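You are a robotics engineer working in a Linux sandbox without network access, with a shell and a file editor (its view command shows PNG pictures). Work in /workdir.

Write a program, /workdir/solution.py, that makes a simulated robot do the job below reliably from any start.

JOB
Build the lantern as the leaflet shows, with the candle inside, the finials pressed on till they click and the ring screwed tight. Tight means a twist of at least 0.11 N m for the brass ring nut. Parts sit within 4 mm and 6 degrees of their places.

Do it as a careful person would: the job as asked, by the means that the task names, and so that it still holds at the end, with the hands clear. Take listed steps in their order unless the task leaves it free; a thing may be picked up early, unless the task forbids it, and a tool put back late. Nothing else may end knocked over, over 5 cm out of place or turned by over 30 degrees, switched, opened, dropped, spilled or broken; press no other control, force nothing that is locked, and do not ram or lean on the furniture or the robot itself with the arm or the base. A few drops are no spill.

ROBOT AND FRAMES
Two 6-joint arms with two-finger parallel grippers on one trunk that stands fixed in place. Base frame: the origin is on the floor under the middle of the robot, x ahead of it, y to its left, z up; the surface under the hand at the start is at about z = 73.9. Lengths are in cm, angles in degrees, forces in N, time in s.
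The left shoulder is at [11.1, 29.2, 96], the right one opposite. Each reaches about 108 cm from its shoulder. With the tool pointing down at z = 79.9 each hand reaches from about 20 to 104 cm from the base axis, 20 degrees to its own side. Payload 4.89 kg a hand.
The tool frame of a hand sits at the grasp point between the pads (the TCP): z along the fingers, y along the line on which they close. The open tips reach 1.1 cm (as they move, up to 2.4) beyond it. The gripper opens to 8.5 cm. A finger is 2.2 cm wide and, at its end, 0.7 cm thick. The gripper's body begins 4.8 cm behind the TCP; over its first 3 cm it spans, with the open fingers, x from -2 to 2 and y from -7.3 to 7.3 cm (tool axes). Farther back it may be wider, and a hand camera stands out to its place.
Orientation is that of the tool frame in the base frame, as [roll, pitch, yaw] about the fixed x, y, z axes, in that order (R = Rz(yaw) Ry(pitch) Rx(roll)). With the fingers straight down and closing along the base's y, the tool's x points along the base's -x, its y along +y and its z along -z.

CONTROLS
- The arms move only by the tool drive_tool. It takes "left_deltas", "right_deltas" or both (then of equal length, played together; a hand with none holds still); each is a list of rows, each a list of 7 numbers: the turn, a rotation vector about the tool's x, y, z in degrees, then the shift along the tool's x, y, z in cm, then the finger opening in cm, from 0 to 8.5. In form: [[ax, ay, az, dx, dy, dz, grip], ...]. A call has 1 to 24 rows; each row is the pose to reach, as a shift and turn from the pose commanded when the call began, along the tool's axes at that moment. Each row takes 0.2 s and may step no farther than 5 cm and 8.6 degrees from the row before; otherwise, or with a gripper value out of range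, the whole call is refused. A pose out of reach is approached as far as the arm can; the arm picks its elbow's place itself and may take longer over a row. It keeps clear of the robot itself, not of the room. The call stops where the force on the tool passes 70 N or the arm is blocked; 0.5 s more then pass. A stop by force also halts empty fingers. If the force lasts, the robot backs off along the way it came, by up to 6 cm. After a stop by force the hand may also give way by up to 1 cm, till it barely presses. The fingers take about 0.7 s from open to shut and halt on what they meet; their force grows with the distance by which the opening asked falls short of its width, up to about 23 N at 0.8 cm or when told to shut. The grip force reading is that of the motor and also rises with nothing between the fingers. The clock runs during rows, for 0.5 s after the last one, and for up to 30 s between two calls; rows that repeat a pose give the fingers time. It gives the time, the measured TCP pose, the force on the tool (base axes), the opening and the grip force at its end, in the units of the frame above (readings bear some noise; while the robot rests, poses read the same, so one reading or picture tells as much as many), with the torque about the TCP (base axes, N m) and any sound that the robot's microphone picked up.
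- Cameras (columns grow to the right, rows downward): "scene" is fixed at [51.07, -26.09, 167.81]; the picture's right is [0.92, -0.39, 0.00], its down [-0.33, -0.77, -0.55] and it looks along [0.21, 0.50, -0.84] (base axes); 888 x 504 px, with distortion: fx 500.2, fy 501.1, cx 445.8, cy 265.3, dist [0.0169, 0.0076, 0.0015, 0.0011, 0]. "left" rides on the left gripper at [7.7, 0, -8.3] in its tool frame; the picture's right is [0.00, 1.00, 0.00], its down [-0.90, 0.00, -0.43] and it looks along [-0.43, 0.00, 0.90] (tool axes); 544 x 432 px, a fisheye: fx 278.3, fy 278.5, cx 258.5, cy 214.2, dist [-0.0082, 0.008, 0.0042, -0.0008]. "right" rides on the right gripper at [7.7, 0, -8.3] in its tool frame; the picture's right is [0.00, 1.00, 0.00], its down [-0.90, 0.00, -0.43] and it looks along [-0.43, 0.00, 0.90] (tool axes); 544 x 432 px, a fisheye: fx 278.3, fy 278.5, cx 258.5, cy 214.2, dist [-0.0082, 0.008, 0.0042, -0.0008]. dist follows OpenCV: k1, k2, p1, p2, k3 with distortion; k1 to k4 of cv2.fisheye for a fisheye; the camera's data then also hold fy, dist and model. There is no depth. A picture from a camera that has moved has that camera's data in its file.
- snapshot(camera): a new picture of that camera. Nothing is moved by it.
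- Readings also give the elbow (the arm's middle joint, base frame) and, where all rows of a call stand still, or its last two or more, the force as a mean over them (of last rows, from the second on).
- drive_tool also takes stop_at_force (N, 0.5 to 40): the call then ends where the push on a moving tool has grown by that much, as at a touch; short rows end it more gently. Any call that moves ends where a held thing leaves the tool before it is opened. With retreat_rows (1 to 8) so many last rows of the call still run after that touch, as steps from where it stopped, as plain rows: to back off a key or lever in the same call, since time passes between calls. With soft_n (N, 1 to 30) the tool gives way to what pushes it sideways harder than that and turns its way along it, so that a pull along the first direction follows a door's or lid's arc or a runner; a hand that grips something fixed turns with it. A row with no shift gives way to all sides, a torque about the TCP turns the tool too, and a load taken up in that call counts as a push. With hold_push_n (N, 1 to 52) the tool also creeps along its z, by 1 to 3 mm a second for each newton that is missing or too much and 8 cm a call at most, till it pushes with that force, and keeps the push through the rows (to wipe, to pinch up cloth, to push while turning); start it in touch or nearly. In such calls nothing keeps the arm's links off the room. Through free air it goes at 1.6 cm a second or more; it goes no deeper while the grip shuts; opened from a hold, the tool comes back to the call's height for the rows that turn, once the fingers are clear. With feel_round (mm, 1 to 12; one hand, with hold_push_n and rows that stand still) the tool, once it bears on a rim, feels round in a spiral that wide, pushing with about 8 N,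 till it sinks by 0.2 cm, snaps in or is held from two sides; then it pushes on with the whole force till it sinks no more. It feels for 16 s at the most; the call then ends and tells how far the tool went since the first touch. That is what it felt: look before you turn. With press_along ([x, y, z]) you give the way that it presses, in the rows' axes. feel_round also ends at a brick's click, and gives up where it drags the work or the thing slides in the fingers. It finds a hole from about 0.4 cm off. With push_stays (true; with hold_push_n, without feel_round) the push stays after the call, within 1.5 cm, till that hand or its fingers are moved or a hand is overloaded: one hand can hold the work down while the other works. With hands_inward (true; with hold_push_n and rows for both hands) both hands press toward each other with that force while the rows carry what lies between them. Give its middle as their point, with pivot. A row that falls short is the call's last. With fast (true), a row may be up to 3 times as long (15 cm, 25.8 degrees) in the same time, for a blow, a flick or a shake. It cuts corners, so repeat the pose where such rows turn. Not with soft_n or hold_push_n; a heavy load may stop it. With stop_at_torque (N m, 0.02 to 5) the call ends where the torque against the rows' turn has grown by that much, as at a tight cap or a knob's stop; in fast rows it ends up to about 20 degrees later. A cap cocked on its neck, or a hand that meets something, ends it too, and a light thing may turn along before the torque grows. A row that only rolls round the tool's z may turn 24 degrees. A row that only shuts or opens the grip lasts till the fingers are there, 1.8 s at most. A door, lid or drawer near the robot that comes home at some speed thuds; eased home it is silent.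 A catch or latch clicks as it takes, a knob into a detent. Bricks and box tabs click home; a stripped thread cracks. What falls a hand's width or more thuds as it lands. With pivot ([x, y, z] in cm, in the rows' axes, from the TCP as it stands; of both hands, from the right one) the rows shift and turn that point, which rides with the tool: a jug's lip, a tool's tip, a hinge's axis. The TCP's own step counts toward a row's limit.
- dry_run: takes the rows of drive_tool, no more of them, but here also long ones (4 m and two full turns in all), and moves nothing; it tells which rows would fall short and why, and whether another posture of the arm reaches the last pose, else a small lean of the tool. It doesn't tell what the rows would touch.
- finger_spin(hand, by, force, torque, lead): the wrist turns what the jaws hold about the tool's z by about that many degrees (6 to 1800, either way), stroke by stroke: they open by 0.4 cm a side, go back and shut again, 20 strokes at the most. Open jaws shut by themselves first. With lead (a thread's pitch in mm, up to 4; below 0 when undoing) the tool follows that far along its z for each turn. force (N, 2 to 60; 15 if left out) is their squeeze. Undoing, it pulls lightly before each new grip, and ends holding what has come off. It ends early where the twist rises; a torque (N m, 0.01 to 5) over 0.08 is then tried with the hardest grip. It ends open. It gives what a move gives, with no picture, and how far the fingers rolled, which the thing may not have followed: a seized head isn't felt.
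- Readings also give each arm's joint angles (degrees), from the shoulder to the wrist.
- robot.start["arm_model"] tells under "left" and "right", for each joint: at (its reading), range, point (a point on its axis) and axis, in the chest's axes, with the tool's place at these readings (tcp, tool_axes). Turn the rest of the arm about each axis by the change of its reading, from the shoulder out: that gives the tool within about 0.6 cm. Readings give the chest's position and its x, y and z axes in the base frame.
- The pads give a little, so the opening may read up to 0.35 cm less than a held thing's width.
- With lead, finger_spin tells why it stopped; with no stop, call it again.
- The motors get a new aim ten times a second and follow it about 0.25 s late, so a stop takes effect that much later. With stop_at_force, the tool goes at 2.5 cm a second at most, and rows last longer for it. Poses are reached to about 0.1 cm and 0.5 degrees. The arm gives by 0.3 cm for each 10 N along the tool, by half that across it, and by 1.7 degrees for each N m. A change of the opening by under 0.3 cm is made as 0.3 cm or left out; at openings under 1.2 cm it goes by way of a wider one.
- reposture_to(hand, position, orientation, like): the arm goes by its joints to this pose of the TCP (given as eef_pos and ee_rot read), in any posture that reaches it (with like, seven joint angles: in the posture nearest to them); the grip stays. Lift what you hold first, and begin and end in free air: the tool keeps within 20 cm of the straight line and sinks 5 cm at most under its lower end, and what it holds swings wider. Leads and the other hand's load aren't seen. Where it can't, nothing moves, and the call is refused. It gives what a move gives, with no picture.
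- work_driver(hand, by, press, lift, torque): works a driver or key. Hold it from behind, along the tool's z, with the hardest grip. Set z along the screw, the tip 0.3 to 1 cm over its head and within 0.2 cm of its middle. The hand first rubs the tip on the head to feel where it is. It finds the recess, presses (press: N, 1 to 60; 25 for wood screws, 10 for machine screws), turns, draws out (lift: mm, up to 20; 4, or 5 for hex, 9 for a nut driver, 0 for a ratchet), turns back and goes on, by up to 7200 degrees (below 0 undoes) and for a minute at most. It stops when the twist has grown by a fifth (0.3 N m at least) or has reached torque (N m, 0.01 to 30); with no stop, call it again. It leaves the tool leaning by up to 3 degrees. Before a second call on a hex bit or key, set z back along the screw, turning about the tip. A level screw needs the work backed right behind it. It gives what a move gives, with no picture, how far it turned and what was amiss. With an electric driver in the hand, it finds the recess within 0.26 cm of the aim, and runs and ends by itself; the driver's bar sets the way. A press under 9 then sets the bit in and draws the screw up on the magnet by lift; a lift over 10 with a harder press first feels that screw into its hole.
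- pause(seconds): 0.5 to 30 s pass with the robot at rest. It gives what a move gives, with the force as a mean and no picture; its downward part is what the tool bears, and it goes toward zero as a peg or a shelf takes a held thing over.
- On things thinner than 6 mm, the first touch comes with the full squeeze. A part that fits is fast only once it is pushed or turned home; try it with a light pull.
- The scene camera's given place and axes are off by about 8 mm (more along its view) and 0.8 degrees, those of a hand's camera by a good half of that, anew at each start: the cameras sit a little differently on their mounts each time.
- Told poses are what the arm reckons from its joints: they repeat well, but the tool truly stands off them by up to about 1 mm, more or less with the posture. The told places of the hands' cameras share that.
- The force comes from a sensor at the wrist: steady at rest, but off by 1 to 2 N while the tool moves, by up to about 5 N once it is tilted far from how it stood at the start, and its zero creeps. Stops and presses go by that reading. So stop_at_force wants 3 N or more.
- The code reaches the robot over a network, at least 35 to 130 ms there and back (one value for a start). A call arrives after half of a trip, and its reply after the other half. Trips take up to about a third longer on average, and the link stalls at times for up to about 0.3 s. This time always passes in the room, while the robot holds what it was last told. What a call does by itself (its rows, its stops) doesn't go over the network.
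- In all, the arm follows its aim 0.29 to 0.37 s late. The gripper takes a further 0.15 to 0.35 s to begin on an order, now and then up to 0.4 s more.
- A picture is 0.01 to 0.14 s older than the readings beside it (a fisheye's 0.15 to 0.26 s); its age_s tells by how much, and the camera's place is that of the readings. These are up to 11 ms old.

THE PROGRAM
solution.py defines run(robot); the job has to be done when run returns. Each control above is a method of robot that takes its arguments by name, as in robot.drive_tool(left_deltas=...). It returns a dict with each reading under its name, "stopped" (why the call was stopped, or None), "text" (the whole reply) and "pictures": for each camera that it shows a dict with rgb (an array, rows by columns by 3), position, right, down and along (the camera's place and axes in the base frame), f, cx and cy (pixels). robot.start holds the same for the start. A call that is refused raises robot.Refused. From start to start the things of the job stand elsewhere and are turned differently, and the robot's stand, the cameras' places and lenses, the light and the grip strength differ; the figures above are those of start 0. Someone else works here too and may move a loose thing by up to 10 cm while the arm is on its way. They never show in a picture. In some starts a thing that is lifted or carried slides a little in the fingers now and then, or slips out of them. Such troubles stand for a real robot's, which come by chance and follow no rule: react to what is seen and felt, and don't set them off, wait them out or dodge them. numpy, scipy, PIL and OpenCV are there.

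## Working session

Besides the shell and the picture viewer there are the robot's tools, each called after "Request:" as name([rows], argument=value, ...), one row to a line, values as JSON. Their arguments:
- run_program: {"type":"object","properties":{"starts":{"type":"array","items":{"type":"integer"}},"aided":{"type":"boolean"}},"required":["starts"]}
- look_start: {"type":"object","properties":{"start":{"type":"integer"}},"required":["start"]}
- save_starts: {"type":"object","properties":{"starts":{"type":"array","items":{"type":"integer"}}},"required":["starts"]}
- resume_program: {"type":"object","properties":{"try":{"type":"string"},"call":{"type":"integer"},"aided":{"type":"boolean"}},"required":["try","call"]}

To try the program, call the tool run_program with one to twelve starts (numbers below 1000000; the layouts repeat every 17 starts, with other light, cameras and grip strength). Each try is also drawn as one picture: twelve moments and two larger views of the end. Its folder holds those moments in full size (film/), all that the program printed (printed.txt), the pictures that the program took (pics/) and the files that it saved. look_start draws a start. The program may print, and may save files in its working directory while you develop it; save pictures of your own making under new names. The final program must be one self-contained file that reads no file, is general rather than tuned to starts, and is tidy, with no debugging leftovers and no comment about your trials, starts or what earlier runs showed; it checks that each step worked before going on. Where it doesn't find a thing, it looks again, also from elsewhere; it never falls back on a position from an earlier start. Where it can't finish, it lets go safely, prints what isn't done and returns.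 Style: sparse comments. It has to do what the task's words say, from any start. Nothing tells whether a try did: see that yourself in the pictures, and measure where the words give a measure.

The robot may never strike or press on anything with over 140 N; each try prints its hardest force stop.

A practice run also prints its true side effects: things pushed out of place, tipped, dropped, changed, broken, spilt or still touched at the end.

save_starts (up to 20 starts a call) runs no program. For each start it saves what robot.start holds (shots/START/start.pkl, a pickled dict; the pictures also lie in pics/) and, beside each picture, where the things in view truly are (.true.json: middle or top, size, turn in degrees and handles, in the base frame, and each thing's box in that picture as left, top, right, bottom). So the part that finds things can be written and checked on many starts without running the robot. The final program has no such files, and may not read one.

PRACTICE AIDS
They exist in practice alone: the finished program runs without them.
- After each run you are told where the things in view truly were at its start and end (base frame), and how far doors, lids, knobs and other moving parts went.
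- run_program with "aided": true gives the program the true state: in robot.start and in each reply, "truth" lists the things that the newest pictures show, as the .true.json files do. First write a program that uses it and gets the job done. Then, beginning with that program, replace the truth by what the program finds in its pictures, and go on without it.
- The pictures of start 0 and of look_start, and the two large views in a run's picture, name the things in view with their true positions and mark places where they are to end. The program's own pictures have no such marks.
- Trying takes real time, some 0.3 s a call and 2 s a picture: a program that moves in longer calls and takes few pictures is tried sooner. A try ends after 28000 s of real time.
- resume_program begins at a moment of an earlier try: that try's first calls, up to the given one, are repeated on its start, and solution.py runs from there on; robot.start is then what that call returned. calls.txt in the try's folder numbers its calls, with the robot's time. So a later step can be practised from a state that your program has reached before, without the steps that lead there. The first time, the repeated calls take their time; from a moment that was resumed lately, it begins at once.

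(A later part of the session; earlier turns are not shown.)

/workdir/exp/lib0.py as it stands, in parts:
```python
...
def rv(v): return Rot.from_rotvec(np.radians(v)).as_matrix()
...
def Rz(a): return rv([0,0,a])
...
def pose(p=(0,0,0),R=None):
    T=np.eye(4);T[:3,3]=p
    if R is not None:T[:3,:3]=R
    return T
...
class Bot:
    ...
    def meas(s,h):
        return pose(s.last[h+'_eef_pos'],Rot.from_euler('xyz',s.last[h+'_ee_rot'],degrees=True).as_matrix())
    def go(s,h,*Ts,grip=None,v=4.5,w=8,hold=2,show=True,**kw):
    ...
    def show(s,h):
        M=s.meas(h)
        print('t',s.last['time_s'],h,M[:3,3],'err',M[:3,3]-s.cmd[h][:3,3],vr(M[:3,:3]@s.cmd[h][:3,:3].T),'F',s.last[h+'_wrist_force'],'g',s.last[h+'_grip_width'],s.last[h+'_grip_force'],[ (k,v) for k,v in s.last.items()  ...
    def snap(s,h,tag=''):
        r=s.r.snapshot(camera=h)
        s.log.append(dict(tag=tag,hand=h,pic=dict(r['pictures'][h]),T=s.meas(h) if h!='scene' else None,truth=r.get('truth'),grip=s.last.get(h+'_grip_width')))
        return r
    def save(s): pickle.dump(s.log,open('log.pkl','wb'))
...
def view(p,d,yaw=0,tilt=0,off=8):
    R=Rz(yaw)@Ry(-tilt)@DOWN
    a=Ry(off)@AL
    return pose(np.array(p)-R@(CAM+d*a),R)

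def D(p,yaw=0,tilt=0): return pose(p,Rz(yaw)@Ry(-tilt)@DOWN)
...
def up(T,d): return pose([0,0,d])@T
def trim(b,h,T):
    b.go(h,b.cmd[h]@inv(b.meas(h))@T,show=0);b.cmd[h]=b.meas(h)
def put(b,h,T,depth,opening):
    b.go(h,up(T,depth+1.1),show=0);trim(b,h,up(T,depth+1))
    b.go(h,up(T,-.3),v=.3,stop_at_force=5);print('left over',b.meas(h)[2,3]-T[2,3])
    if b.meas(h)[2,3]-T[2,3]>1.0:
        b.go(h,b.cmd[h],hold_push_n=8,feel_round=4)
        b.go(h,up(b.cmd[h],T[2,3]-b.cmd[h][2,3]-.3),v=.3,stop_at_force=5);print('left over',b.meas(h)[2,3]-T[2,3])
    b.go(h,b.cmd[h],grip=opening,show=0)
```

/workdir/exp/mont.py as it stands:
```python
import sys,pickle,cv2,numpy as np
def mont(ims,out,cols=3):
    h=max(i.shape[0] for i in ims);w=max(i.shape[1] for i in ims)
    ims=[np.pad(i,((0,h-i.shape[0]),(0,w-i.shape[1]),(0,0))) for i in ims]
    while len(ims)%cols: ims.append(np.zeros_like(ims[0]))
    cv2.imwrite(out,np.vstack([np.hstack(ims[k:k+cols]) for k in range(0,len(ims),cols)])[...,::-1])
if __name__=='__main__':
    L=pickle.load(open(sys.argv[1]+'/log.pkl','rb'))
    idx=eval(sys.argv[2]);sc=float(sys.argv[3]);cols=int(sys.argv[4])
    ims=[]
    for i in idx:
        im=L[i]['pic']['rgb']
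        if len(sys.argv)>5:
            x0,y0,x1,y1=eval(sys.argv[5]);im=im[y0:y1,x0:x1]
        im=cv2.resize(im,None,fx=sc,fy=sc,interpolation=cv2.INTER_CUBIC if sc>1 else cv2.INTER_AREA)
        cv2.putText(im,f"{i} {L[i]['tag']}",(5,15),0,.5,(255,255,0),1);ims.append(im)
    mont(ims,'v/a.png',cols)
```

Request:
resume_program(try="006_start8", call=88, aided=true)

```text
start 8: the program ran to its end; ended at 230 s after 28 calls; force stops 0; side effects: none; picture: runs/007_start8/film.png
truly, at the start (base frame, cm): lantern base middle [76.7, 6.0, 75.7], turned -67.0 degrees; grooved post middle [90.9, 38.8, 82.2], turned -96.0 degrees; lantern panel middle [87.5, -17.3, 80.6], turned -11.0 degrees; grooved post middle [90.3, 33.3, 82.2], turned 84.0 degrees; lantern panel middle [86.6, -21.8, 80.6], turned -11.0 degrees; grooved post middle [89.7, 27.7, 82.2], turned -6.0 degrees; lantern panel middle [85.7, -26.3, 80.6], turned -11.0 degrees; grooved post middle [89.2, 22.1, 82.2], turned 174.0 degrees; lantern panel middle [84.9, -30.8, 80.6], turned -11.0 degrees; battery candle middle [63.7, 21.6, 77.3], turned 60.0 degrees; top frame middle [73.6, -12.9, 75.0], turned 88.0 degrees; lantern roof middle [72.6, -34.7, 77.6], turned 69.0 degrees; pointed finial middle [64.1, 30.2, 75.4], turned 162.0 degrees; pointed finial middle [76.1, 29.3, 75.4], turned 16.0 degrees; pointed finial middle [76.7, 38.2, 75.4], turned 45.0 degrees; pointed finial middle [91.1, 6.2, 75.4], turned -62.0 degrees
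truly, at the end (base frame, cm): lantern base middle [76.7, 6.0, 75.7], turned -67.0 degrees; grooved post middle [70.9, 8.4, 82.8], turned -66.0 degrees; lantern panel middle [78.5, 2.1, 82.4], turned 22.0 degrees; grooved post middle [82.5, 3.7, 82.8], turned 113.0 degrees; lantern panel middle [75.0, 10.1, 82.4], turned 22.0 degrees; grooved post middle [74.3, 0.3, 82.8], turned 23.0 degrees; lantern panel middle [85.7, -26.3, 80.6], turned -11.0 degrees; grooved post middle [79.1, 11.8, 82.8], turned -158.0 degrees; lantern panel middle [72.6, 4.4, 82.4], turned 112.0 degrees; battery candle middle [76.6, 6.0, 78.3], turned 60.0 degrees; top frame middle [76.8, 6.0, 88.6], turned 113.0 degrees; lantern roof middle [72.6, -34.7, 77.6], turned 69.0 degrees; pointed finial middle [64.1, 30.2, 75.4], turned 162.0 degrees; pointed finial middle [76.1, 29.3, 75.4], turned 16.0 degrees; pointed finial middle [76.7, 38.2, 75.4], turned 45.0 degrees; pointed finial middle [91.1, 6.2, 75.4], turned -62.0 degrees
```

```bash
cd /workdir; cat > exp/p.sh <<'EOF'
d=$(ls -d /workdir/runs/*|tail -1); sed 's/err \[[^]]*\] \[[^]]*\]//' $d/printed.txt | grep -v 'hand): force'| grep -v '^ *$' | cut -c1-${1:-260}; echo $d; tail -1 $d/calls.txt | cut -c1-200
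EOF
sh exp/p.sh
```

```text
PANEL
t 200.3 right [72.67  4.39 86.98]  F [0.2, -0.3, 0.8] g 0.59 37.2 
left over 0.03999999999999204
FRAME
t 224.3 right [78.46  1.87 90.64]  F [-0.1, -0.2, 0.0] g 3.08 38.7 
left over -1.4210854715202004e-14
/workdir/runs/007_start8
116 230.5 s drive_tool
```

```bash
cd /workdir; cat > exp/e5.py <<'EOF'
def run(robot):
    b=Bot(robot);l,r='left','right';z=74.54
    B=pose([76.72,6.05,z],Rz(-67.55))
    def at(x,y,h): return (B@[x,y,h,1])[:3]
    off=pose([0.05,0,-1.95])
    G=D([64.15,30.29,z+.97],2,28)@off
    b.go(l,up(G,20),up(G,3),grip=3.6,show=0);trim(b,l,up(G,3));b.snap(l,'pre');b.go(l,G,v=1);b.go(l,G,grip=0);b.snap(l,'got');b.go(l,up(G,3),v=1,show=0);b.snap(l,'up')
    T=D(at(-4.4,-4.4,14.6+1.25),-20,85)@off
    b.go(l,up(G,22),up(T,7),up(T,2),show=0);trim(b,l,up(T,2));b.snap(l,'over')
    b.go(r,view(at(-4.4,-4.4,16),24,60,55),show=0);b.snap(r,'side')
    b.go(l,up(T,-.2),v=.15,stop_at_force=5);print('left',b.meas(l)[2,3]-T[2,3]);b.snap(r,'touch')
    b.go(l,b.cmd[l],grip=3.5,show=0);b.go(l,up(b.cmd[l],6),show=0);b.snap(r,'let go')
    P=D(at(-4.4,-4.4,14.6+2.7+2.4),-20)@pose([0,.35,0])
    b.go(l,up(P,7),up(P,1.5),grip=0,show=0);b.go(l,up(P,-.2),v=.2,stop_at_force=4);print('left',b.meas(l)[2,3]-P[2,3])
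    for f in (10,20,35):
        b.go(l,b.cmd[l],hold_push_n=f,hold=6);print('left',b.meas(l)[2,3]-P[2,3])
    b.go(l,up(P,8),show=0);b.snap(r,'pressed');b.go(l,D([65,30,100]),show=0)
    G=D([72.62,-34.73,z+3.7+2.4],-21)
    b.go(r,D([62,-20,104]),up(G,4),grip=4.5,show=0);b.go(r,G,v=1.5,show=0);b.go(r,G,grip=0,show=0);T=D(at(0,0,13.9+6.1),22.45);b.go(r,up(G,22),up(T,8),show=0);put(b,r,T,.7,5);b.go(r,up(T,8),grip=8.5,show=0)
    b.go(r,view(at(0,0,20),24,50,60),show=0)
    b.save();print(' '*3000)
EOF
cat exp/lib0.py exp/e5.py > solution.py
```

```text
(no output)
```

Request:
resume_program(try="007_start8", call=116, aided=true)

```text
start 8: the program ran to its end; ended at 294 s after 36 calls; force stops 0; side effects: none; picture: runs/008_start8/film.png
truly, at the start (base frame, cm): lantern base middle [76.7, 6.0, 75.7], turned -67.0 degrees; grooved post middle [90.9, 38.8, 82.2], turned -96.0 degrees; lantern panel middle [87.5, -17.3, 80.6], turned -11.0 degrees; grooved post middle [90.3, 33.3, 82.2], turned 84.0 degrees; lantern panel middle [86.6, -21.8, 80.6], turned -11.0 degrees; grooved post middle [89.7, 27.7, 82.2], turned -6.0 degrees; lantern panel middle [85.7, -26.3, 80.6], turned -11.0 degrees; grooved post middle [89.2, 22.1, 82.2], turned 174.0 degrees; lantern panel middle [84.9, -30.8, 80.6], turned -11.0 degrees; battery candle middle [63.7, 21.6, 77.3], turned 60.0 degrees; top frame middle [73.6, -12.9, 75.0], turned 88.0 degrees; lantern roof middle [72.6, -34.7, 77.6], turned 69.0 degrees; pointed finial middle [64.1, 30.2, 75.4], turned 162.0 degrees; pointed finial middle [76.1, 29.3, 75.4], turned 16.0 degrees; pointed finial middle [76.7, 38.2, 75.4], turned 45.0 degrees; pointed finial middle [91.1, 6.2, 75.4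], turned -62.0 degrees
truly, at the end (base frame, cm): lantern base middle [76.7, 6.0, 75.7], turned -67.0 degrees; grooved post middle [70.9, 8.4, 82.8], turned -66.0 degrees; lantern panel middle [78.5, 2.1, 82.4], turned 22.0 degrees; grooved post middle [82.5, 3.7, 82.8], turned 113.0 degrees; lantern panel middle [75.1, 10.1, 82.4], turned 22.0 degrees; grooved post middle [74.3, 0.3, 82.8], turned 23.0 degrees; lantern panel middle [85.7, -26.3, 80.6], turned -11.0 degrees; grooved post middle [79.1, 11.8, 82.8], turned -158.0 degrees; lantern panel middle [72.6, 4.4, 82.4], turned 112.0 degrees; battery candle middle [76.6, 6.0, 78.3], turned 60.0 degrees; top frame middle [76.8, 6.0, 88.6], turned 113.0 degrees; lantern roof middle [76.8, 6.1, 91.4], turned 113.0 degrees; pointed finial middle [72.6, 9.7, 90.0], turned 96.0 degrees; pointed finial middle [76.1, 29.3, 75.4], turned 16.0 degrees; pointed finial middle [76.7, 38.2, 75.4], turned 45.0 degrees; pointed finial middle [91.1, 6.2, 75.4], turned -62.0 degrees
```

```bash
cd /workdir; sh exp/p.sh; python3 exp/mont.py $(ls -d runs/*|tail -1) "range(8)" 1.6 8 "185,130,335,330"
```

```text
t 236.2 left [63.26 30.28 77.23]  F [0.2, 0.1, 0.4] g 3.49 0.0 
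t 237.9 left [63.26 30.27 77.23]  F [0.0, 0.4, 0.3] g 2.07 38.9 
t 250.7 left [69.2   9.03 91.71]  F [0.2, 1.2, 2.3] g 2.04 38.8 
left 1.1998560365466489
t 260.6 left [71.09  8.76 93.98]  F [-0.9, -0.2, 0.0] g 0.0 28.9 
left -0.2600000000000051
t 262.7 left [71.16  8.73 92.45]  F [-2.0, 1.1, 11.4] g 0.0 28.4 
left -1.7900000000000063
t 264.8 left [71.14  8.76 92.44]  F [-2.5, 1.4, 19.8] g 0.0 28.3 
left -1.8000000000000114
t 266.9 left [71.14  8.74 92.43]  F [-4.1, 1.9, 35.5] g 0.0 28.7 
left -1.8100000000000023
t 287.6 right [76.7   6.06 94.61]  F [0.1, -0.4, 0.8] g 2.4 38.4 
left over 0.06999999999999318
/workdir/runs/008_start8
152 293.9 s drive_tool
```

View /workdir/v/a.png

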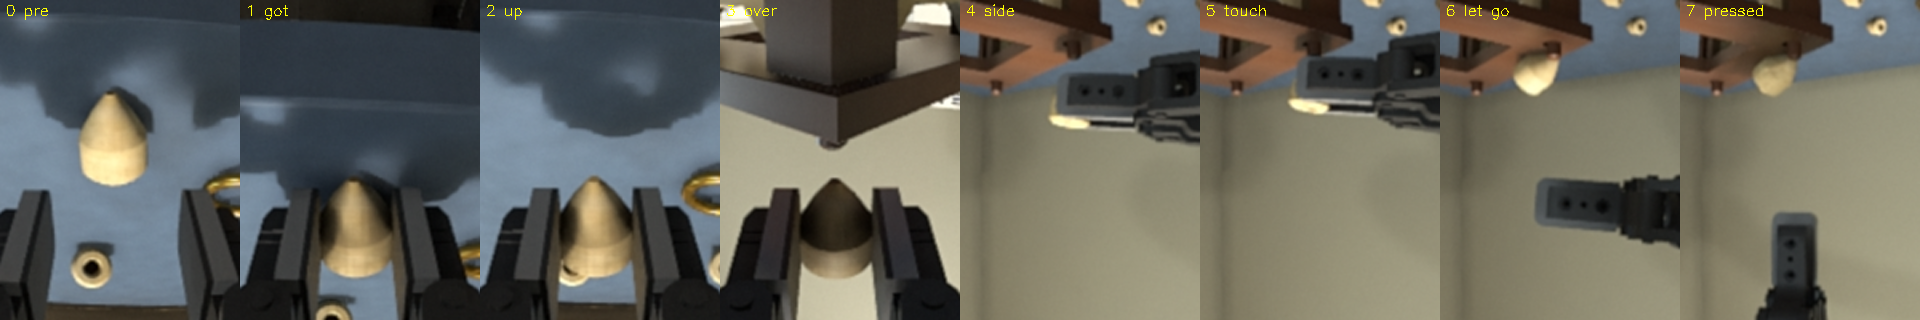

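```bash
cd /workdir; cat > exp/e6.py <<'EOF'
def run(robot):
    b=Bot(robot);l,r='left','right';z=74.54
    B=pose([76.72,6.05,z],Rz(-67.55))
    def at(x,y,h): return (B@[x,y,h,1])[:3]
    off=pose([0.05,0,-1.95])
    G=D([76.08,29.34,z+.97],-2,-28)@off
    b.go(r,view(at(4.4,-4.4,16),24,75,55),show=0)
    b.go(l,D([68,29,z+22],-2,-28),up(G,3),grip=3.6,show=0);trim(b,l,up(G,3));b.go(l,G,v=1,show=0);b.go(l,G,grip=0);b.go(l,up(G,3),v=1,show=0);b.snap(l,'up')
    T=D(at(4.4,-4.4,14.6+1.25),-5,85)@off
    b.go(l,up(G,22),up(T,9),up(T,2),show=0);trim(b,l,up(T,2))
    b.go(l,up(T,-.2),v=.15,stop_at_force=5);print('left',b.meas(l)[2,3]-T[2,3]);b.snap(r,'touch')
    b.go(l,b.cmd[l],grip=3.5,show=0);b.go(l,up(b.cmd[l],6),show=0);b.snap(r,'let go')
    P=D(at(4.4,-4.4,14.6+2.7+2.4),-20)@pose([0,.35,0])
    b.go(l,up(P,7),up(P,1.5),grip=0,show=0);b.go(l,up(P,-.2),v=.2,stop_at_force=4);print('left',b.meas(l)[2,3]-P[2,3])
    for f in (10,20,35):
        b.go(l,b.cmd[l],hold_push_n=f,hold=6);print('left',b.meas(l)[2,3]-P[2,3])
    b.go(l,up(P,8),show=0);b.snap(r,'pressed')
    b.go(r,view(at(0,0,20),24,65,60),show=0)
    RG=pose([68.28,38.44,75.68],rv([100.4,9.6,6.8]));c=(RG@[0,0,2.9,1])[:3];yaw=np.degrees(np.arctan2(RG[1,2],RG[0,2]))
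    off=pose([0.3,0,-2.02]);G=D([c[0],c[1],z+.56],yaw,-8)@off
    b.go(l,up(G,22),up(G,3),grip=5,show=0);trim(b,l,up(G,3));b.go(l,G,v=.5);b.go(l,G,grip=0);b.snap(l,'got');b.go(l,up(G,3),v=1,show=0);b.snap(l,'up')
    T=D(at(0,0,19+2.9),-25,93)@off
    b.go(l,up(G,26),up(T,7),up(T,2),show=0);trim(b,l,up(T,2));b.snap(r,'over')
    b.go(l,up(T,-.2),v=.15,stop_at_force=4);print('left',b.meas(l)[2,3]-T[2,3]);b.snap(r,'touch')
    b.go(l,b.cmd[l],grip=5,show=0);b.go(l,up(b.cmd[l],6),show=0);b.snap(r,'let go')
    b.save();print(' '*3000)
EOF
cat exp/lib0.py exp/e6.py > solution.py
```

```text
(no output)
```

Request:
resume_program(try="008_start8", call=152, aided=true)

```text
start 8: the program ran to its end; ended at 358 s after 37 calls; force stops 0; side effects: none; picture: runs/009_start8/film.png
truly, at the start (base frame, cm): lantern base middle [76.7, 6.0, 75.7], turned -67.0 degrees; grooved post middle [90.9, 38.8, 82.2], turned -96.0 degrees; lantern panel middle [87.5, -17.3, 80.6], turned -11.0 degrees; grooved post middle [90.3, 33.3, 82.2], turned 84.0 degrees; lantern panel middle [86.6, -21.8, 80.6], turned -11.0 degrees; grooved post middle [89.7, 27.7, 82.2], turned -6.0 degrees; lantern panel middle [85.7, -26.3, 80.6], turned -11.0 degrees; grooved post middle [89.2, 22.1, 82.2], turned 174.0 degrees; lantern panel middle [84.9, -30.8, 80.6], turned -11.0 degrees; battery candle middle [63.7, 21.6, 77.3], turned 60.0 degrees; top frame middle [73.6, -12.9, 75.0], turned 88.0 degrees; lantern roof middle [72.6, -34.7, 77.6], turned 69.0 degrees; pointed finial middle [64.1, 30.2, 75.4], turned 162.0 degrees; pointed finial middle [76.1, 29.3, 75.4], turned 16.0 degrees; pointed finial middle [76.7, 38.2, 75.4], turned 45.0 degrees; pointed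 finial middle [91.1, 6.2, 75.4], turned -62.0 degrees
truly, at the end (base frame, cm): lantern base middle [76.7, 6.0, 75.7], turned -67.0 degrees; grooved post middle [70.9, 8.4, 82.8], turned -67.0 degrees; lantern panel middle [78.3, 2.0, 82.4], turned 23.0 degrees; grooved post middle [82.5, 3.7, 82.8], turned 113.0 degrees; lantern panel middle [75.0, 10.1, 82.4], turned 23.0 degrees; grooved post middle [74.3, 0.3, 82.8], turned 23.0 degrees; lantern panel middle [85.7, -26.3, 80.6], turned -11.0 degrees; lantern panel middle [72.6, 4.4, 82.4], turned 113.0 degrees; top frame middle [76.7, 6.1, 88.6], turned 113.0 degrees; lantern roof middle [77.6, 4.4, 92.1], turned 120.0 degrees; pointed finial middle [73.1, 6.2, 77.8], turned 76.0 degrees; pointed finial middle [74.3, 0.3, 90.5], turned 169.0 degrees; pointed finial middle [76.7, 38.2, 75.4], turned 45.0 degrees; pointed finial middle [91.1, 6.2, 75.4], turned -62.0 degrees; brass ring nut middle [73.6, 8.5, 89.5], turned 37.0 degrees; panel block middle [86.2, -24.1, 75.8], turned -11.0 degrees
```

```bash
cd /workdir; sh exp/p.sh; python3 exp/mont.py $(ls -d runs/*|tail -1) "range(9)" 1.8 9 "200,110,320,290"
```

```text
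t 303.0 left [76.98 29.32 77.29]  F [-0.2, 0.1, -0.7] g 2.07 38.8 
t 315.4 left [72.32  0.5  90.81]  F [0.1, 1.5, 3.3] g 2.07 39.1 
left 0.2998560365466574
t 325.0 left [74.52  0.65 94.39]  F [-0.8, 0.1, 0.8] g 0.0 31.6 
left 0.14999999999999147
t 327.1 left [74.57  0.58 94.36]  F [-1.3, 0.9, 10.6] g 0.0 31.3 
left 0.11999999999999034
t 329.2 left [74.51  0.6  94.2 ]  F [-0.8, 1.4, 18.6] g 0.0 31.2 [('heard', 'snap')]
left -0.04000000000000625
t 331.3 left [74.61  0.55 94.18]  F [-2.6, 1.0, 35.9] g 0.0 31.3 
left -0.060000000000002274
t 341.8 left [68.8  35.68 77.1 ]  F [-0.3, 0.4, 0.6] g 5.0 0.2 
t 343.5 left [68.8  35.68 77.11]  F [-0.1, 0.6, 0.6] g 3.37 38.8 
t 354.2 left [74.89  6.91 97.44]  F [-0.3, 2.6, 0.8] g 3.37 38.8 
left 1.4053074920371245
/workdir/runs/009_start8
189 357.5 s snapshot
```

View /workdir/v/a.png

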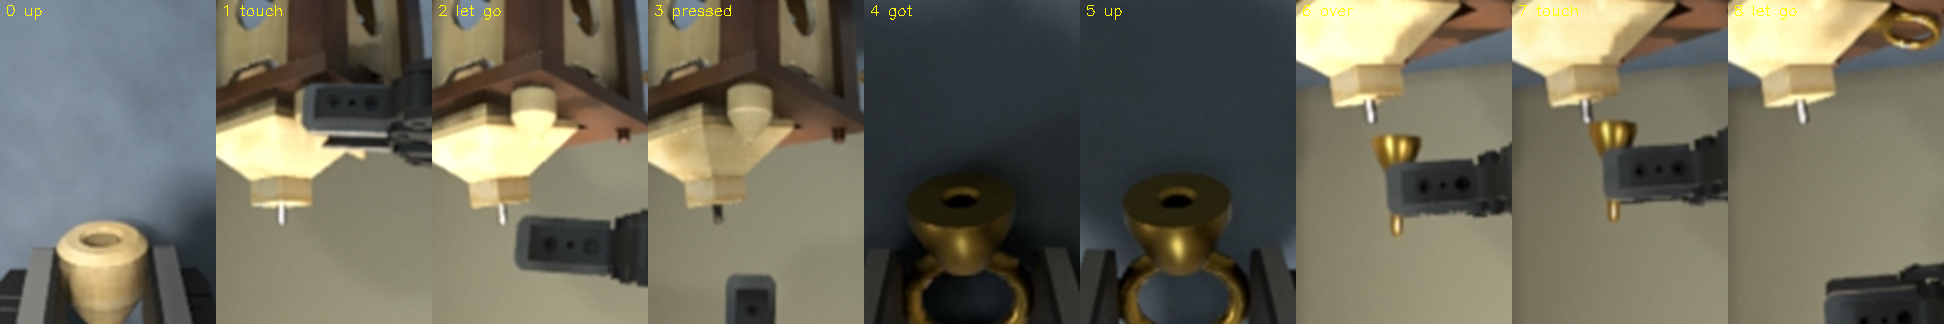

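```bash
cd /workdir; awk '$2>331 && $2<340' runs/009_start8/calls.txt; cat > exp/e7.py <<'EOF'
def run(robot):
    b=Bot(robot);l,r='left','right';z=74.54
    B=pose([76.72,6.05,z],Rz(-67.55))
    def at(x,y,h): return (B@[x,y,h,1])[:3]
    RG=pose([68.28,38.44,75.68],rv([100.4,9.6,6.8]));c=(RG@[0,0,2.9,1])[:3];yaw=np.degrees(np.arctan2(RG[1,2],RG[0,2]))
    off=pose([0.3,0,-2.02]);G=D([c[0],c[1],z+.56],yaw,-8)@off
    b.go(l,up(G,24),up(G,3),grip=5,show=0);trim(b,l,up(G,3));b.go(l,G,v=.5,show=0);b.go(l,G,grip=0);b.go(l,up(G,3),v=1,show=0)
    T=D(at(0,0,19+2.9),-25,93)@off
    b.go(l,up(G,30),up(T,14),up(T,2),show=0);trim(b,l,up(T,2));b.snap(r,'over')
    b.go(l,up(T,-.2),v=.15,stop_at_force=4);print('left',b.meas(l)[2,3]-T[2,3]);b.snap(r,'touch');b.snap(l,'touch')
    b.go(l,b.cmd[l],grip=5,show=0);b.go(l,up(b.cmd[l],12),show=0);b.snap(r,'let go')
    P=D(at(0,0,19+.7+2.9+1.2),-25)
    b.go(l,up(P,8),up(P,3),show=0);b.snap(l,'top');b.go(l,P,v=1,show=0);b.go(l,P,grip=0);b.snap(r,'regrip')
    for k in range(3):
        b.last=robot.finger_spin(hand=l,by=1800,force=25,torque=0.15,lead=1.0);b.cmd[l]=b.meas(l);b.show(l);print(b.last['stopped'],b.last['left_torque'],b.last['left_ee_rot']);b.snap(r,'spun')
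    b.save();print(' '*3000)
EOF
cat exp/lib0.py exp/e7.py > solution.py
```

```text
171 331.3 s drive_tool
172 332.8 s drive_tool
173 332.9 s snapshot
174 334.4 s drive_tool
175 338.0 s drive_tool
176 339.3 s drive_tool
```

Request:
resume_program(try="009_start8", call=174, aided=true)

```text
start 8: the program ran to its end; ended at 375 s after 26 calls; force stops 0; side effects: none; picture: runs/010_start8/film.png
truly, at the start (base frame, cm): lantern base middle [76.7, 6.0, 75.7], turned -67.0 degrees; grooved post middle [90.9, 38.8, 82.2], turned -96.0 degrees; lantern panel middle [87.5, -17.3, 80.6], turned -11.0 degrees; grooved post middle [90.3, 33.3, 82.2], turned 84.0 degrees; lantern panel middle [86.6, -21.8, 80.6], turned -11.0 degrees; grooved post middle [89.7, 27.7, 82.2], turned -6.0 degrees; lantern panel middle [85.7, -26.3, 80.6], turned -11.0 degrees; grooved post middle [89.2, 22.1, 82.2], turned 174.0 degrees; lantern panel middle [84.9, -30.8, 80.6], turned -11.0 degrees; battery candle middle [63.7, 21.6, 77.3], turned 60.0 degrees; top frame middle [73.6, -12.9, 75.0], turned 88.0 degrees; lantern roof middle [72.6, -34.7, 77.6], turned 69.0 degrees; pointed finial middle [64.1, 30.2, 75.4], turned 162.0 degrees; pointed finial middle [76.1, 29.3, 75.4], turned 16.0 degrees; pointed finial middle [76.7, 38.2, 75.4], turned 45.0 degrees; pointed finial middle [91.1, 6.2, 75.4], turned -62.0 degrees
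truly, at the end (base frame, cm): lantern base middle [76.7, 6.0, 75.7], turned -67.0 degrees; grooved post middle [70.9, 8.4, 82.8], turned -68.0 degrees; lantern panel middle [78.3, 1.9, 82.4], turned 22.0 degrees; grooved post middle [82.5, 3.7, 82.8], turned 113.0 degrees; lantern panel middle [75.0, 10.1, 82.4], turned 22.0 degrees; grooved post middle [74.3, 0.3, 82.8], turned 23.0 degrees; lantern panel middle [85.7, -26.3, 80.6], turned -11.0 degrees; grooved post middle [79.0, 11.8, 82.8], turned -157.0 degrees; lantern panel middle [72.6, 4.4, 82.4], turned 113.0 degrees; battery candle middle [76.6, 6.0, 78.3], turned 60.0 degrees; top frame middle [76.7, 6.0, 88.6], turned 113.0 degrees; lantern roof middle [77.6, 4.4, 92.1], turned 119.0 degrees; pointed finial middle [73.1, 6.2, 77.8], turned 76.0 degrees; pointed finial middle [74.3, 0.3, 90.5], turned 169.0 degrees; pointed finial middle [76.7, 38.2, 75.4], turned 45.0 degrees; pointed finial middle [91.1, 6.2, 75.4], turned -62.0 degrees
```

```bash
cd /workdir; sh exp/p.sh 500; python3 exp/mont.py $(ls -d runs/*|tail -1) "range(9)" 1.8 9 "200,110,320,290"
```

```text
t 343.5 left [68.8  35.72 77.09]  F [-0.1, 0.5, 0.6] g 3.37 38.9 
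t 356.6 left [74.87  6.93 96.3 ]  F [-0.6, 2.9, 0.5] g 3.37 38.7 
left 0.2653074920371239
t 368.1 left [76.78  6.04 98.39]  F [0.0, 0.3, 0.1] g 0.0 28.8 
t 370.3 left [76.78  6.04 98.39]  F [-0.2, 0.2, -0.1] g 0.0 28.8 [('fingers rolled', 0.0), ('strokes', 0)]
the jaws are shut, and hold nothing [-0.03, -0.03, 0.0] [-179.7, -0.3, 155.0]
t 372.6 left [76.78  6.04 98.39]  F [-0.1, 0.4, -0.1] g 0.0 28.9 [('fingers rolled', 0.0), ('strokes', 0)]
the jaws are shut, and hold nothing [-0.06, -0.01, 0.01] [-179.7, -0.3, 155.0]
t 374.9 left [76.78  6.04 98.39]  F [-0.2, 0.1, -0.1] g 0.0 28.9 [('fingers rolled', 0.0), ('strokes', 0)]
the jaws are shut, and hold nothing [-0.02, -0.02, 0.0] [-179.7, -0.3, 155.0]
/workdir/runs/010_start8
200 374.9 s snapshot
```

View /workdir/v/a.png

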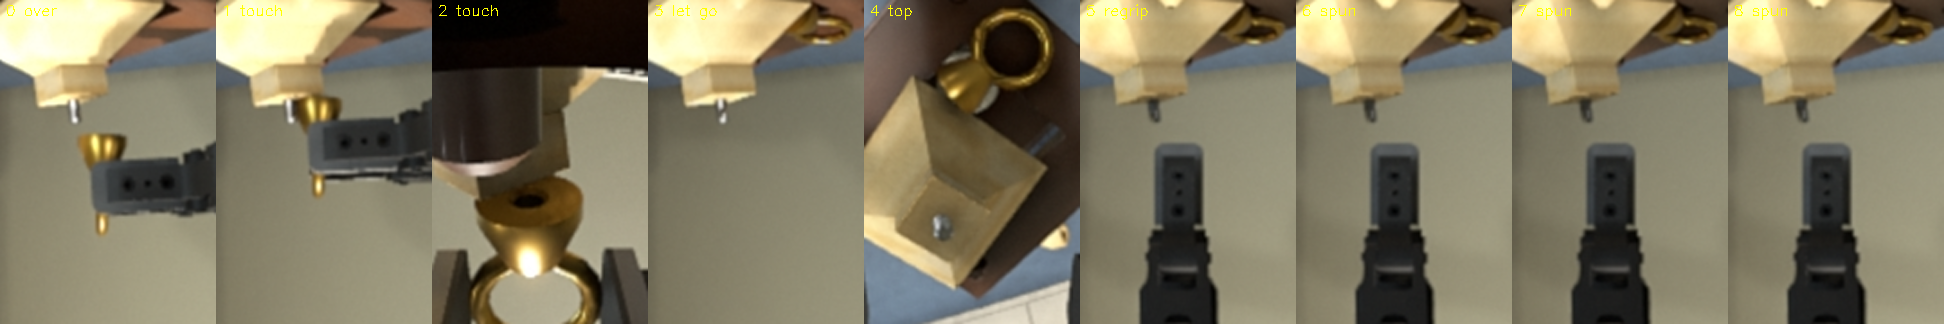

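Request:
resume_program(try="008_start8", call=152, aided=true)

```text
start 8: the program ran to its end; ended at 334 s after 26 calls; force stops 0; side effects: none; picture: runs/011_start8/film.png
truly, at the start (base frame, cm): lantern base middle [76.7, 6.0, 75.7], turned -67.0 degrees; grooved post middle [90.9, 38.8, 82.2], turned -96.0 degrees; lantern panel middle [87.5, -17.3, 80.6], turned -11.0 degrees; grooved post middle [90.3, 33.3, 82.2], turned 84.0 degrees; lantern panel middle [86.6, -21.8, 80.6], turned -11.0 degrees; grooved post middle [89.7, 27.7, 82.2], turned -6.0 degrees; lantern panel middle [85.7, -26.3, 80.6], turned -11.0 degrees; grooved post middle [89.2, 22.1, 82.2], turned 174.0 degrees; lantern panel middle [84.9, -30.8, 80.6], turned -11.0 degrees; battery candle middle [63.7, 21.6, 77.3], turned 60.0 degrees; top frame middle [73.6, -12.9, 75.0], turned 88.0 degrees; lantern roof middle [72.6, -34.7, 77.6], turned 69.0 degrees; pointed finial middle [64.1, 30.2, 75.4], turned 162.0 degrees; pointed finial middle [76.1, 29.3, 75.4], turned 16.0 degrees; pointed finial middle [76.7, 38.2, 75.4], turned 45.0 degrees; pointed finial middle [91.1, 6.2, 75.4], turned -62.0 degrees
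truly, at the end (base frame, cm): lantern base middle [76.7, 6.0, 75.7], turned -67.0 degrees; grooved post middle [70.9, 8.4, 82.8], turned -67.0 degrees; lantern panel middle [78.3, 2.0, 82.4], turned 23.0 degrees; grooved post middle [82.4, 3.7, 82.8], turned 113.0 degrees; lantern panel middle [75.0, 10.1, 82.4], turned 23.0 degrees; grooved post middle [74.3, 0.3, 82.8], turned 22.0 degrees; lantern panel middle [85.7, -26.3, 80.6], turned -11.0 degrees; grooved post middle [79.0, 11.8, 82.8], turned -157.0 degrees; lantern panel middle [72.5, 4.4, 82.4], turned 113.0 degrees; battery candle middle [76.6, 6.0, 78.3], turned 60.0 degrees; top frame middle [76.5, 6.1, 88.6], turned 113.0 degrees; lantern roof middle [77.2, 3.7, 92.2], turned 115.0 degrees; pointed finial middle [73.1, 7.1, 78.0], turned -92.0 degrees; pointed finial middle [76.1, 29.3, 75.4], turned 16.0 degrees; pointed finial middle [76.7, 38.2, 75.4], turned 45.0 degrees; pointed finial middle [91.1, 6.2, 75.4], turned -62.0 degrees
```

```bash
cd /workdir; sh exp/p.sh 500; python3 exp/mont.py $(ls -d runs/*|tail -1) "range(9)" 1.8 9 "200,110,320,290"
```

```text
t 302.9 left [68.77 35.66 77.23]  F [-0.2, 0.2, 0.0] g 3.37 38.9 
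t 315.7 left [74.89  6.91 96.48]  F [0.1, 2.0, 1.4] g 3.32 38.7 
left 0.4453074920371307
t 326.8 left [76.76  6.05 98.34]  F [-1.0, 0.4, -0.4] g 0.0 31.2 
t 329.1 left [76.76  6.05 98.34]  F [-0.7, 0.5, -0.1] g 0.0 31.4 [('fingers rolled', 0.0), ('strokes', 0)]
the jaws are shut, and hold nothing [-0.08, -0.09, 0.01] [-180.0, -0.4, 155.0]
t 331.3 left [76.76  6.05 98.34]  F [-0.5, 0.4, -0.1] g 0.0 31.5 [('fingers rolled', 0.0), ('strokes', 0)]
the jaws are shut, and hold nothing [-0.06, -0.06, 0.02] [-180.0, -0.4, 155.0]
t 333.6 left [76.76  6.05 98.34]  F [-0.7, 0.6, -0.3] g 0.0 31.6 [('fingers rolled', 0.0), ('strokes', 0)]
the jaws are shut, and hold nothing [-0.1, -0.1, 0.01] [-180.0, -0.4, 155.0]
/workdir/runs/011_start8
178 333.6 s snapshot
```

View /workdir/v/a.png

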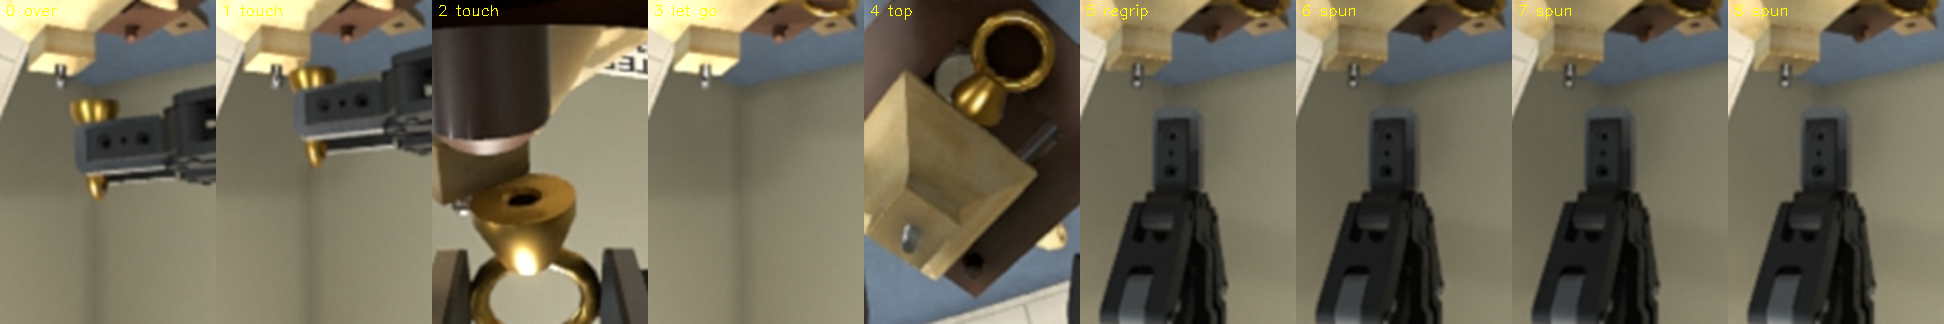

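```bash
cd /workdir; ls runs/011_start8/film; python3 -c "
import cv2,glob,sys
sys.path.insert(0,'exp')
from mont import mont
fs=sorted(glob.glob('runs/011_start8/film/*'));ims=[cv2.imread(f)[...,::-1] for f in fs];print([i.shape for i in ims][:2])
mont([cv2.resize(i,None,fx=.5,fy=.5,interpolation=cv2.INTER_AREA) for i in ims[:8]],'v/a.png',4)"; tail -26 runs/011_start8/calls.txt | head -14 | tr '\n' ';'
```

```text
00_290s.png
01_290s.png
02_310s.png
03_310s.png
04_310s.png
05_310s.png
06_327s.png
07_327s.png
08_327s.png
09_327s.png
10_334s.png
11_334s.png
[(400, 640, 3), (400, 640, 3)]
153 297.4 s drive_tool;154 298.7 s drive_tool;155 301.0 s drive_tool;156 302.9 s drive_tool;157 304.6 s drive_tool;158 310.1 s drive_tool;159 311.0 s drive_tool;160 312.3 s drive_tool;161 312.3 s snapshot;162 315.7 s drive_tool;163 315.8 s snapshot;164 315.8 s snapshot;165 317.5 s drive_tool;166 319.2 s drive_tool;
```

View /workdir/v/a.png

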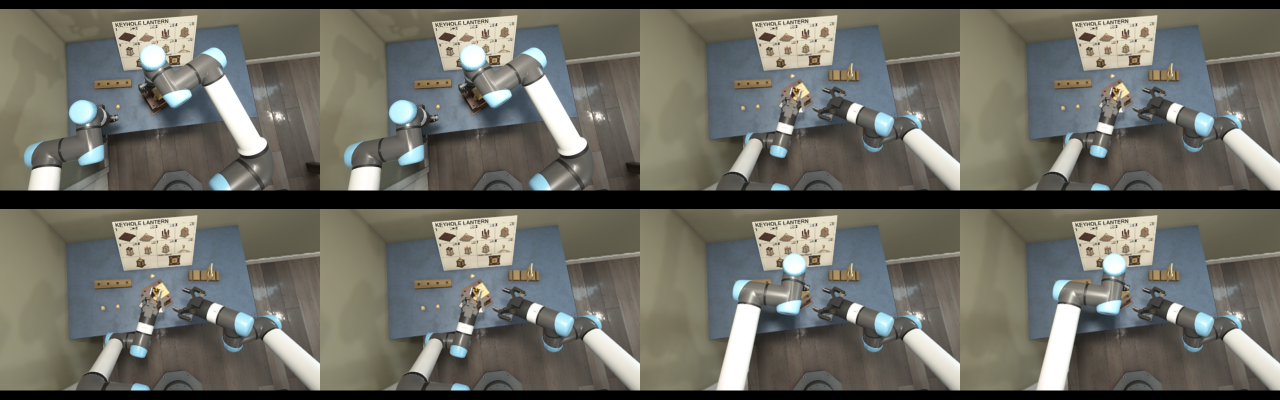

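```bash
cd /workdir; python3 - <<'EOF'
s=open('exp/e7.py').read()
s=s.replace("    b.go(l,up(G,24)","    b.snap(r,'start')\n    b.go(l,up(G,24)")
s=s.replace("b.go(l,up(G,30),up(T,14),up(T,2),show=0);","b.snap(r,'picked');b.go(l,up(G,30),up(T,14));b.snap(r,'high');b.go(l,up(T,2),v=2);")
s=s.replace("b.save();","print([(e['tag'],[t['centre'] for t in e['truth'] if 'roof' in t['name']]) for e in b.log]);b.save();")
open('exp/e7.py','w').write(s)
EOF
cat exp/lib0.py exp/e7.py > solution.py
```

```text
(no output)
```

Request:
resume_program(try="008_start8", call=152, aided=true)

```text
start 8: the program ran to its end; ended at 335 s after 29 calls; force stops 0; side effects: none; picture: runs/012_start8/film.png
truly, at the start (base frame, cm): lantern base middle [76.7, 6.0, 75.7], turned -67.0 degrees; grooved post middle [90.9, 38.8, 82.2], turned -96.0 degrees; lantern panel middle [87.5, -17.3, 80.6], turned -11.0 degrees; grooved post middle [90.3, 33.3, 82.2], turned 84.0 degrees; lantern panel middle [86.6, -21.8, 80.6], turned -11.0 degrees; grooved post middle [89.7, 27.7, 82.2], turned -6.0 degrees; lantern panel middle [85.7, -26.3, 80.6], turned -11.0 degrees; grooved post middle [89.2, 22.1, 82.2], turned 174.0 degrees; lantern panel middle [84.9, -30.8, 80.6], turned -11.0 degrees; battery candle middle [63.7, 21.6, 77.3], turned 60.0 degrees; top frame middle [73.6, -12.9, 75.0], turned 88.0 degrees; lantern roof middle [72.6, -34.7, 77.6], turned 69.0 degrees; pointed finial middle [64.1, 30.2, 75.4], turned 162.0 degrees; pointed finial middle [76.1, 29.3, 75.4], turned 16.0 degrees; pointed finial middle [76.7, 38.2, 75.4], turned 45.0 degrees; pointed finial middle [91.1, 6.2, 75.4], turned -62.0 degrees
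truly, at the end (base frame, cm): lantern base middle [76.7, 6.0, 75.7], turned -67.0 degrees; grooved post middle [70.9, 8.4, 82.8], turned -67.0 degrees; lantern panel middle [78.3, 2.0, 82.4], turned 23.0 degrees; grooved post middle [82.4, 3.7, 82.8], turned 113.0 degrees; lantern panel middle [75.0, 10.1, 82.4], turned 23.0 degrees; grooved post middle [74.3, 0.3, 82.8], turned 22.0 degrees; lantern panel middle [85.7, -26.3, 80.6], turned -11.0 degrees; grooved post middle [79.0, 11.8, 82.8], turned -157.0 degrees; lantern panel middle [72.5, 4.4, 82.4], turned 112.0 degrees; battery candle middle [76.6, 6.0, 78.3], turned 60.0 degrees; top frame middle [76.5, 6.1, 88.6], turned 113.0 degrees; lantern roof middle [77.1, 3.8, 92.2], turned 115.0 degrees; pointed finial middle [73.8, 7.2, 89.9], turned -84.0 degrees; pointed finial middle [76.1, 29.3, 75.4], turned 16.0 degrees; pointed finial middle [76.7, 38.2, 75.4], turned 45.0 degrees; pointed finial middle [91.1, 6.2, 75.4], turned -62.0 degrees
```

```bash
cd /workdir; sh exp/p.sh 500
```

```text
t 303.2 left [68.79 35.65 77.14]  F [-0.1, -0.3, -0.1] g 3.37 38.9 
STOPPED stopped in row 8 (left hand): the held thing left the tool; the commanded pose is now the measured one
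t 306.9 left [ 69.14  33.52 107.45]  F [-0.5, 0.5, 0.1] g 0.0 30.1 [('heard', 'thud')]
t 311.1 left [74.87  6.91 98.01]  F [-0.1, 2.0, 0.4] g 0.0 29.8 
t 316.5 left [74.89  6.89 95.86]  F [0.0, 1.7, 0.2] g 0.0 29.9 
left -0.17469250796287383
t 328.5 left [76.69  6.06 98.39]  F [-0.6, 0.1, -0.1] g 0.0 28.4 
t 330.7 left [76.69  6.06 98.39]  F [-0.5, 0.2, 0.0] g 0.0 28.6 [('fingers rolled', 0.0), ('strokes', 0)]
the jaws are shut, and hold nothing [-0.03, -0.06, 0.0] [179.8, 0.1, 154.7]
t 333.0 left [76.69  6.06 98.38]  F [-0.7, 0.2, -0.2] g 0.0 28.0 [('fingers rolled', 0.0), ('strokes', 0)]
the jaws are shut, and hold nothing [-0.03, -0.1, 0.01] [179.8, 0.1, 154.7]
t 335.2 left [76.69  6.06 98.39]  F [-0.8, 0.0, -0.1] g 0.0 28.4 [('fingers rolled', 0.0), ('strokes', 0)]
the jaws are shut, and hold nothing [-0.02, -0.11, 0.0] [179.8, 0.1, 154.7]
[('start', [[77.1, 3.8, 92.2]]), ('picked', [[77.1, 3.8, 92.2]]), ('high', [[77.1, 3.8, 92.2]]), ('over', [[77.1, 3.8, 92.2]]), ('touch', [[77.1, 3.8, 92.2]]), ('touch', [[77.1, 3.8, 92.2]]), ('let go', [[77.1, 3.8, 92.2]]), ('top', [[77.1, 3.8, 92.2]]), ('regrip', [[77.1, 3.8, 92.2]]), ('spun', [[77.1, 3.8, 92.2]]), ('spun', [[77.1, 3.8, 92.2]]), ('spun', [[77.1, 3.8, 92.2]])]
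/workdir/runs/012_start8
181 335.3 s snapshot
```

```bash
cd /workdir; python3 - <<'EOF'
s=open('exp/e7.py').read()
s=s.replace("    b.snap(r,'start')\n","""    G=D([72.62,-34.73,z+3.7+2.4],-21)
    b.go(r,up(G,4),grip=4.5,show=0);b.go(r,G,v=1.5,show=0);b.go(r,G,grip=0,show=0);T=D(at(0,0,13.9+6.1),22.45);b.go(r,up(G,22),up(T,8),show=0);put(b,r,T,.7,5);b.go(r,up(T,8),grip=8.5,show=0)
    b.go(r,view(at(0,0,20),24,65,60),show=0)
""").replace("b.snap(r,'picked');","").replace("b.snap(r,'high');","").replace("range(3)","range(2)")
s=s.replace("print([(e['tag'],[t['centre'] for t in e['truth'] if 'roof' in t['name']]) for e in b.log]);","")
open('exp/e7.py','w').write(s)
EOF
cat exp/lib0.py exp/e7.py > solution.py
```

```text
(no output)
```

Request:
resume_program(try="007_start8", call=116, aided=true)

```text
start 8: the program ran to its end; ended at 290 s after 34 calls; force stops 5, the hardest at 86 N; side effects: none; picture: runs/013_start8/film.png
truly, at the start (base frame, cm): lantern base middle [76.7, 6.0, 75.7], turned -67.0 degrees; grooved post middle [90.9, 38.8, 82.2], turned -96.0 degrees; lantern panel middle [87.5, -17.3, 80.6], turned -11.0 degrees; grooved post middle [90.3, 33.3, 82.2], turned 84.0 degrees; lantern panel middle [86.6, -21.8, 80.6], turned -11.0 degrees; grooved post middle [89.7, 27.7, 82.2], turned -6.0 degrees; lantern panel middle [85.7, -26.3, 80.6], turned -11.0 degrees; grooved post middle [89.2, 22.1, 82.2], turned 174.0 degrees; lantern panel middle [84.9, -30.8, 80.6], turned -11.0 degrees; battery candle middle [63.7, 21.6, 77.3], turned 60.0 degrees; top frame middle [73.6, -12.9, 75.0], turned 88.0 degrees; lantern roof middle [72.6, -34.7, 77.6], turned 69.0 degrees; pointed finial middle [64.1, 30.2,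 75.4], turned 162.0 degrees; pointed finial middle [76.1, 29.3, 75.4], turned 16.0 degrees; pointed finial middle [76.7, 38.2, 75.4], turned 45.0 degrees; pointed finial middle [91.1, 6.2, 75.4], turned -62.0 degrees
truly, at the end (base frame, cm): lantern base middle [76.7, 6.0, 75.7], turned -67.0 degrees; grooved post middle [70.9, 8.4, 82.8], turned -66.0 degrees; lantern panel middle [78.5, 2.1, 82.4], turned 22.0 degrees; grooved post middle [82.5, 3.7, 82.8], turned 113.0 degrees; lantern panel middle [75.0, 10.1, 82.4], turned 22.0 degrees; grooved post middle [74.3, 0.3, 82.8], turned 23.0 degrees; lantern panel middle [85.7, -26.3, 80.6], turned -11.0 degrees; grooved post middle [79.1, 11.8, 82.8], turned -158.0 degrees; lantern panel middle [72.6, 4.4, 82.4], turned 112.0 degrees; top frame middle [76.8, 6.0, 88.6], turned 113.0 degrees; lantern roof middle [76.8, 6.1, 91.4], turned 113.0 degrees; pointed finial middle [64.1, 30.2, 75.4], turned 162.0 degrees; pointed finial middle [76.1, 29.3, 75.4], turned 16.0 degrees; pointed finial middle [76.7, 38.2, 75.4], turned 45.0 degrees; pointed finial middle [91.1, 6.2, 75.4], turned -62.0 degrees; brass ring nut middle [68.6, 36.1, 75.2], turned 11.0 degrees
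```

```bash
cd /workdir; sh exp/p.sh 500; python3 exp/mont.py $(ls -d runs/*|tail -1) "range(8)" 1.8 9 "200,110,320,290"
```

```text
t 245.4 right [76.72  6.01 94.49]  F [0.0, -1.1, 0.3] g 2.4 38.7 
left over -0.05000000000001137
STOPPED stopped in row 12 (left hand): the force on the tool passed its limit at 86 N (the readings are from after the stop) (hand on the other arm); the commanded pose is now the measured one
STOPPED stopped in row 3 (left hand): the force on the tool passed its limit at 86 N (the readings are from after the stop) (hand on the other arm); the commanded pose is now the measured one
STOPPED stopped in row 15 (left hand): the force on the tool passed its limit at 74 N (the readings are from after the stop) (hand on the other arm); the commanded pose is now the measured one
STOPPED stopped in row 3 (left hand): the force on the tool passed its limit at 85 N (the readings are from after the stop) (hand on the other arm); the commanded pose is now the measured one
t 260.8 left [ 71.29 -16.12 100.29]  F [-0.4, 6.2, 2.0] g 2.69 26.1 [('left hand out of reach, approached as far as the arm can', 'row 3 (row 3: joint 3 at its end (1 is at the shoulder); short by 0.6 cm and 0.0 degrees)'), ('stops so far', '4, the hardest at 86 N')]
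STOPPED stopped in row 8 (left hand): the force on the tool passed its limit at 80 N (the readings are from after the stop) (hand on the other arm); the commanded pose is now the measured one
STOPPED None
t 264.5 left [ 72.22 -19.33  99.41]  F [-4.2, 15.3, 0.8] g 2.64 26.2 [('left hand out of reach, approached as far as the arm can', 'row 1 (row 1: joint 3 at its end (1 is at the shoulder); short by 3.0 cm and 1.0 degrees)'), ('stops so far', '5, the hardest at 86 N')]
t 268.5 left [74.59  6.72 98.13]  F [-0.1, 1.2, 0.0] g 2.64 26.3 [('stops so far', '5, the hardest at 86 N')]
t 273.9 left [74.91  6.88 95.85]  F [-0.8, 2.1, 0.0] g 2.64 26.2 [('stops so far', '5, the hardest at 86 N')]
left -0.18469250796287895
t 285.8 left [76.74  6.04 98.38]  F [-0.4, -0.4, -0.3] g 0.0 32.0 [('stops so far', '5, the hardest at 86 N')]
t 288.1 left [76.74  6.04 98.37]  F [-0.6, -0.2, -0.4] g 0.0 31.8 [('stops so far', '5, the hardest at 86 N'), ('fingers rolled', 0.0), ('strokes', 0)]
the jaws are shut, and hold nothing [0.02, -0.09, 0.01] [-179.9, 0.1, 155.2]
t 290.4 left [76.74  6.04 98.37]  F [-0.5, -0.4, -0.4] g 0.0 31.4 [('stops so far', '5, the hardest at 86 N'), ('fingers rolled', 0.0), ('strokes', 0)]
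the jaws are shut, and hold nothing [0.04, -0.07, 0.0] [-179.9, 0.1, 155.2]
/workdir/runs/013_start8
150 290.4 s snapshot
```

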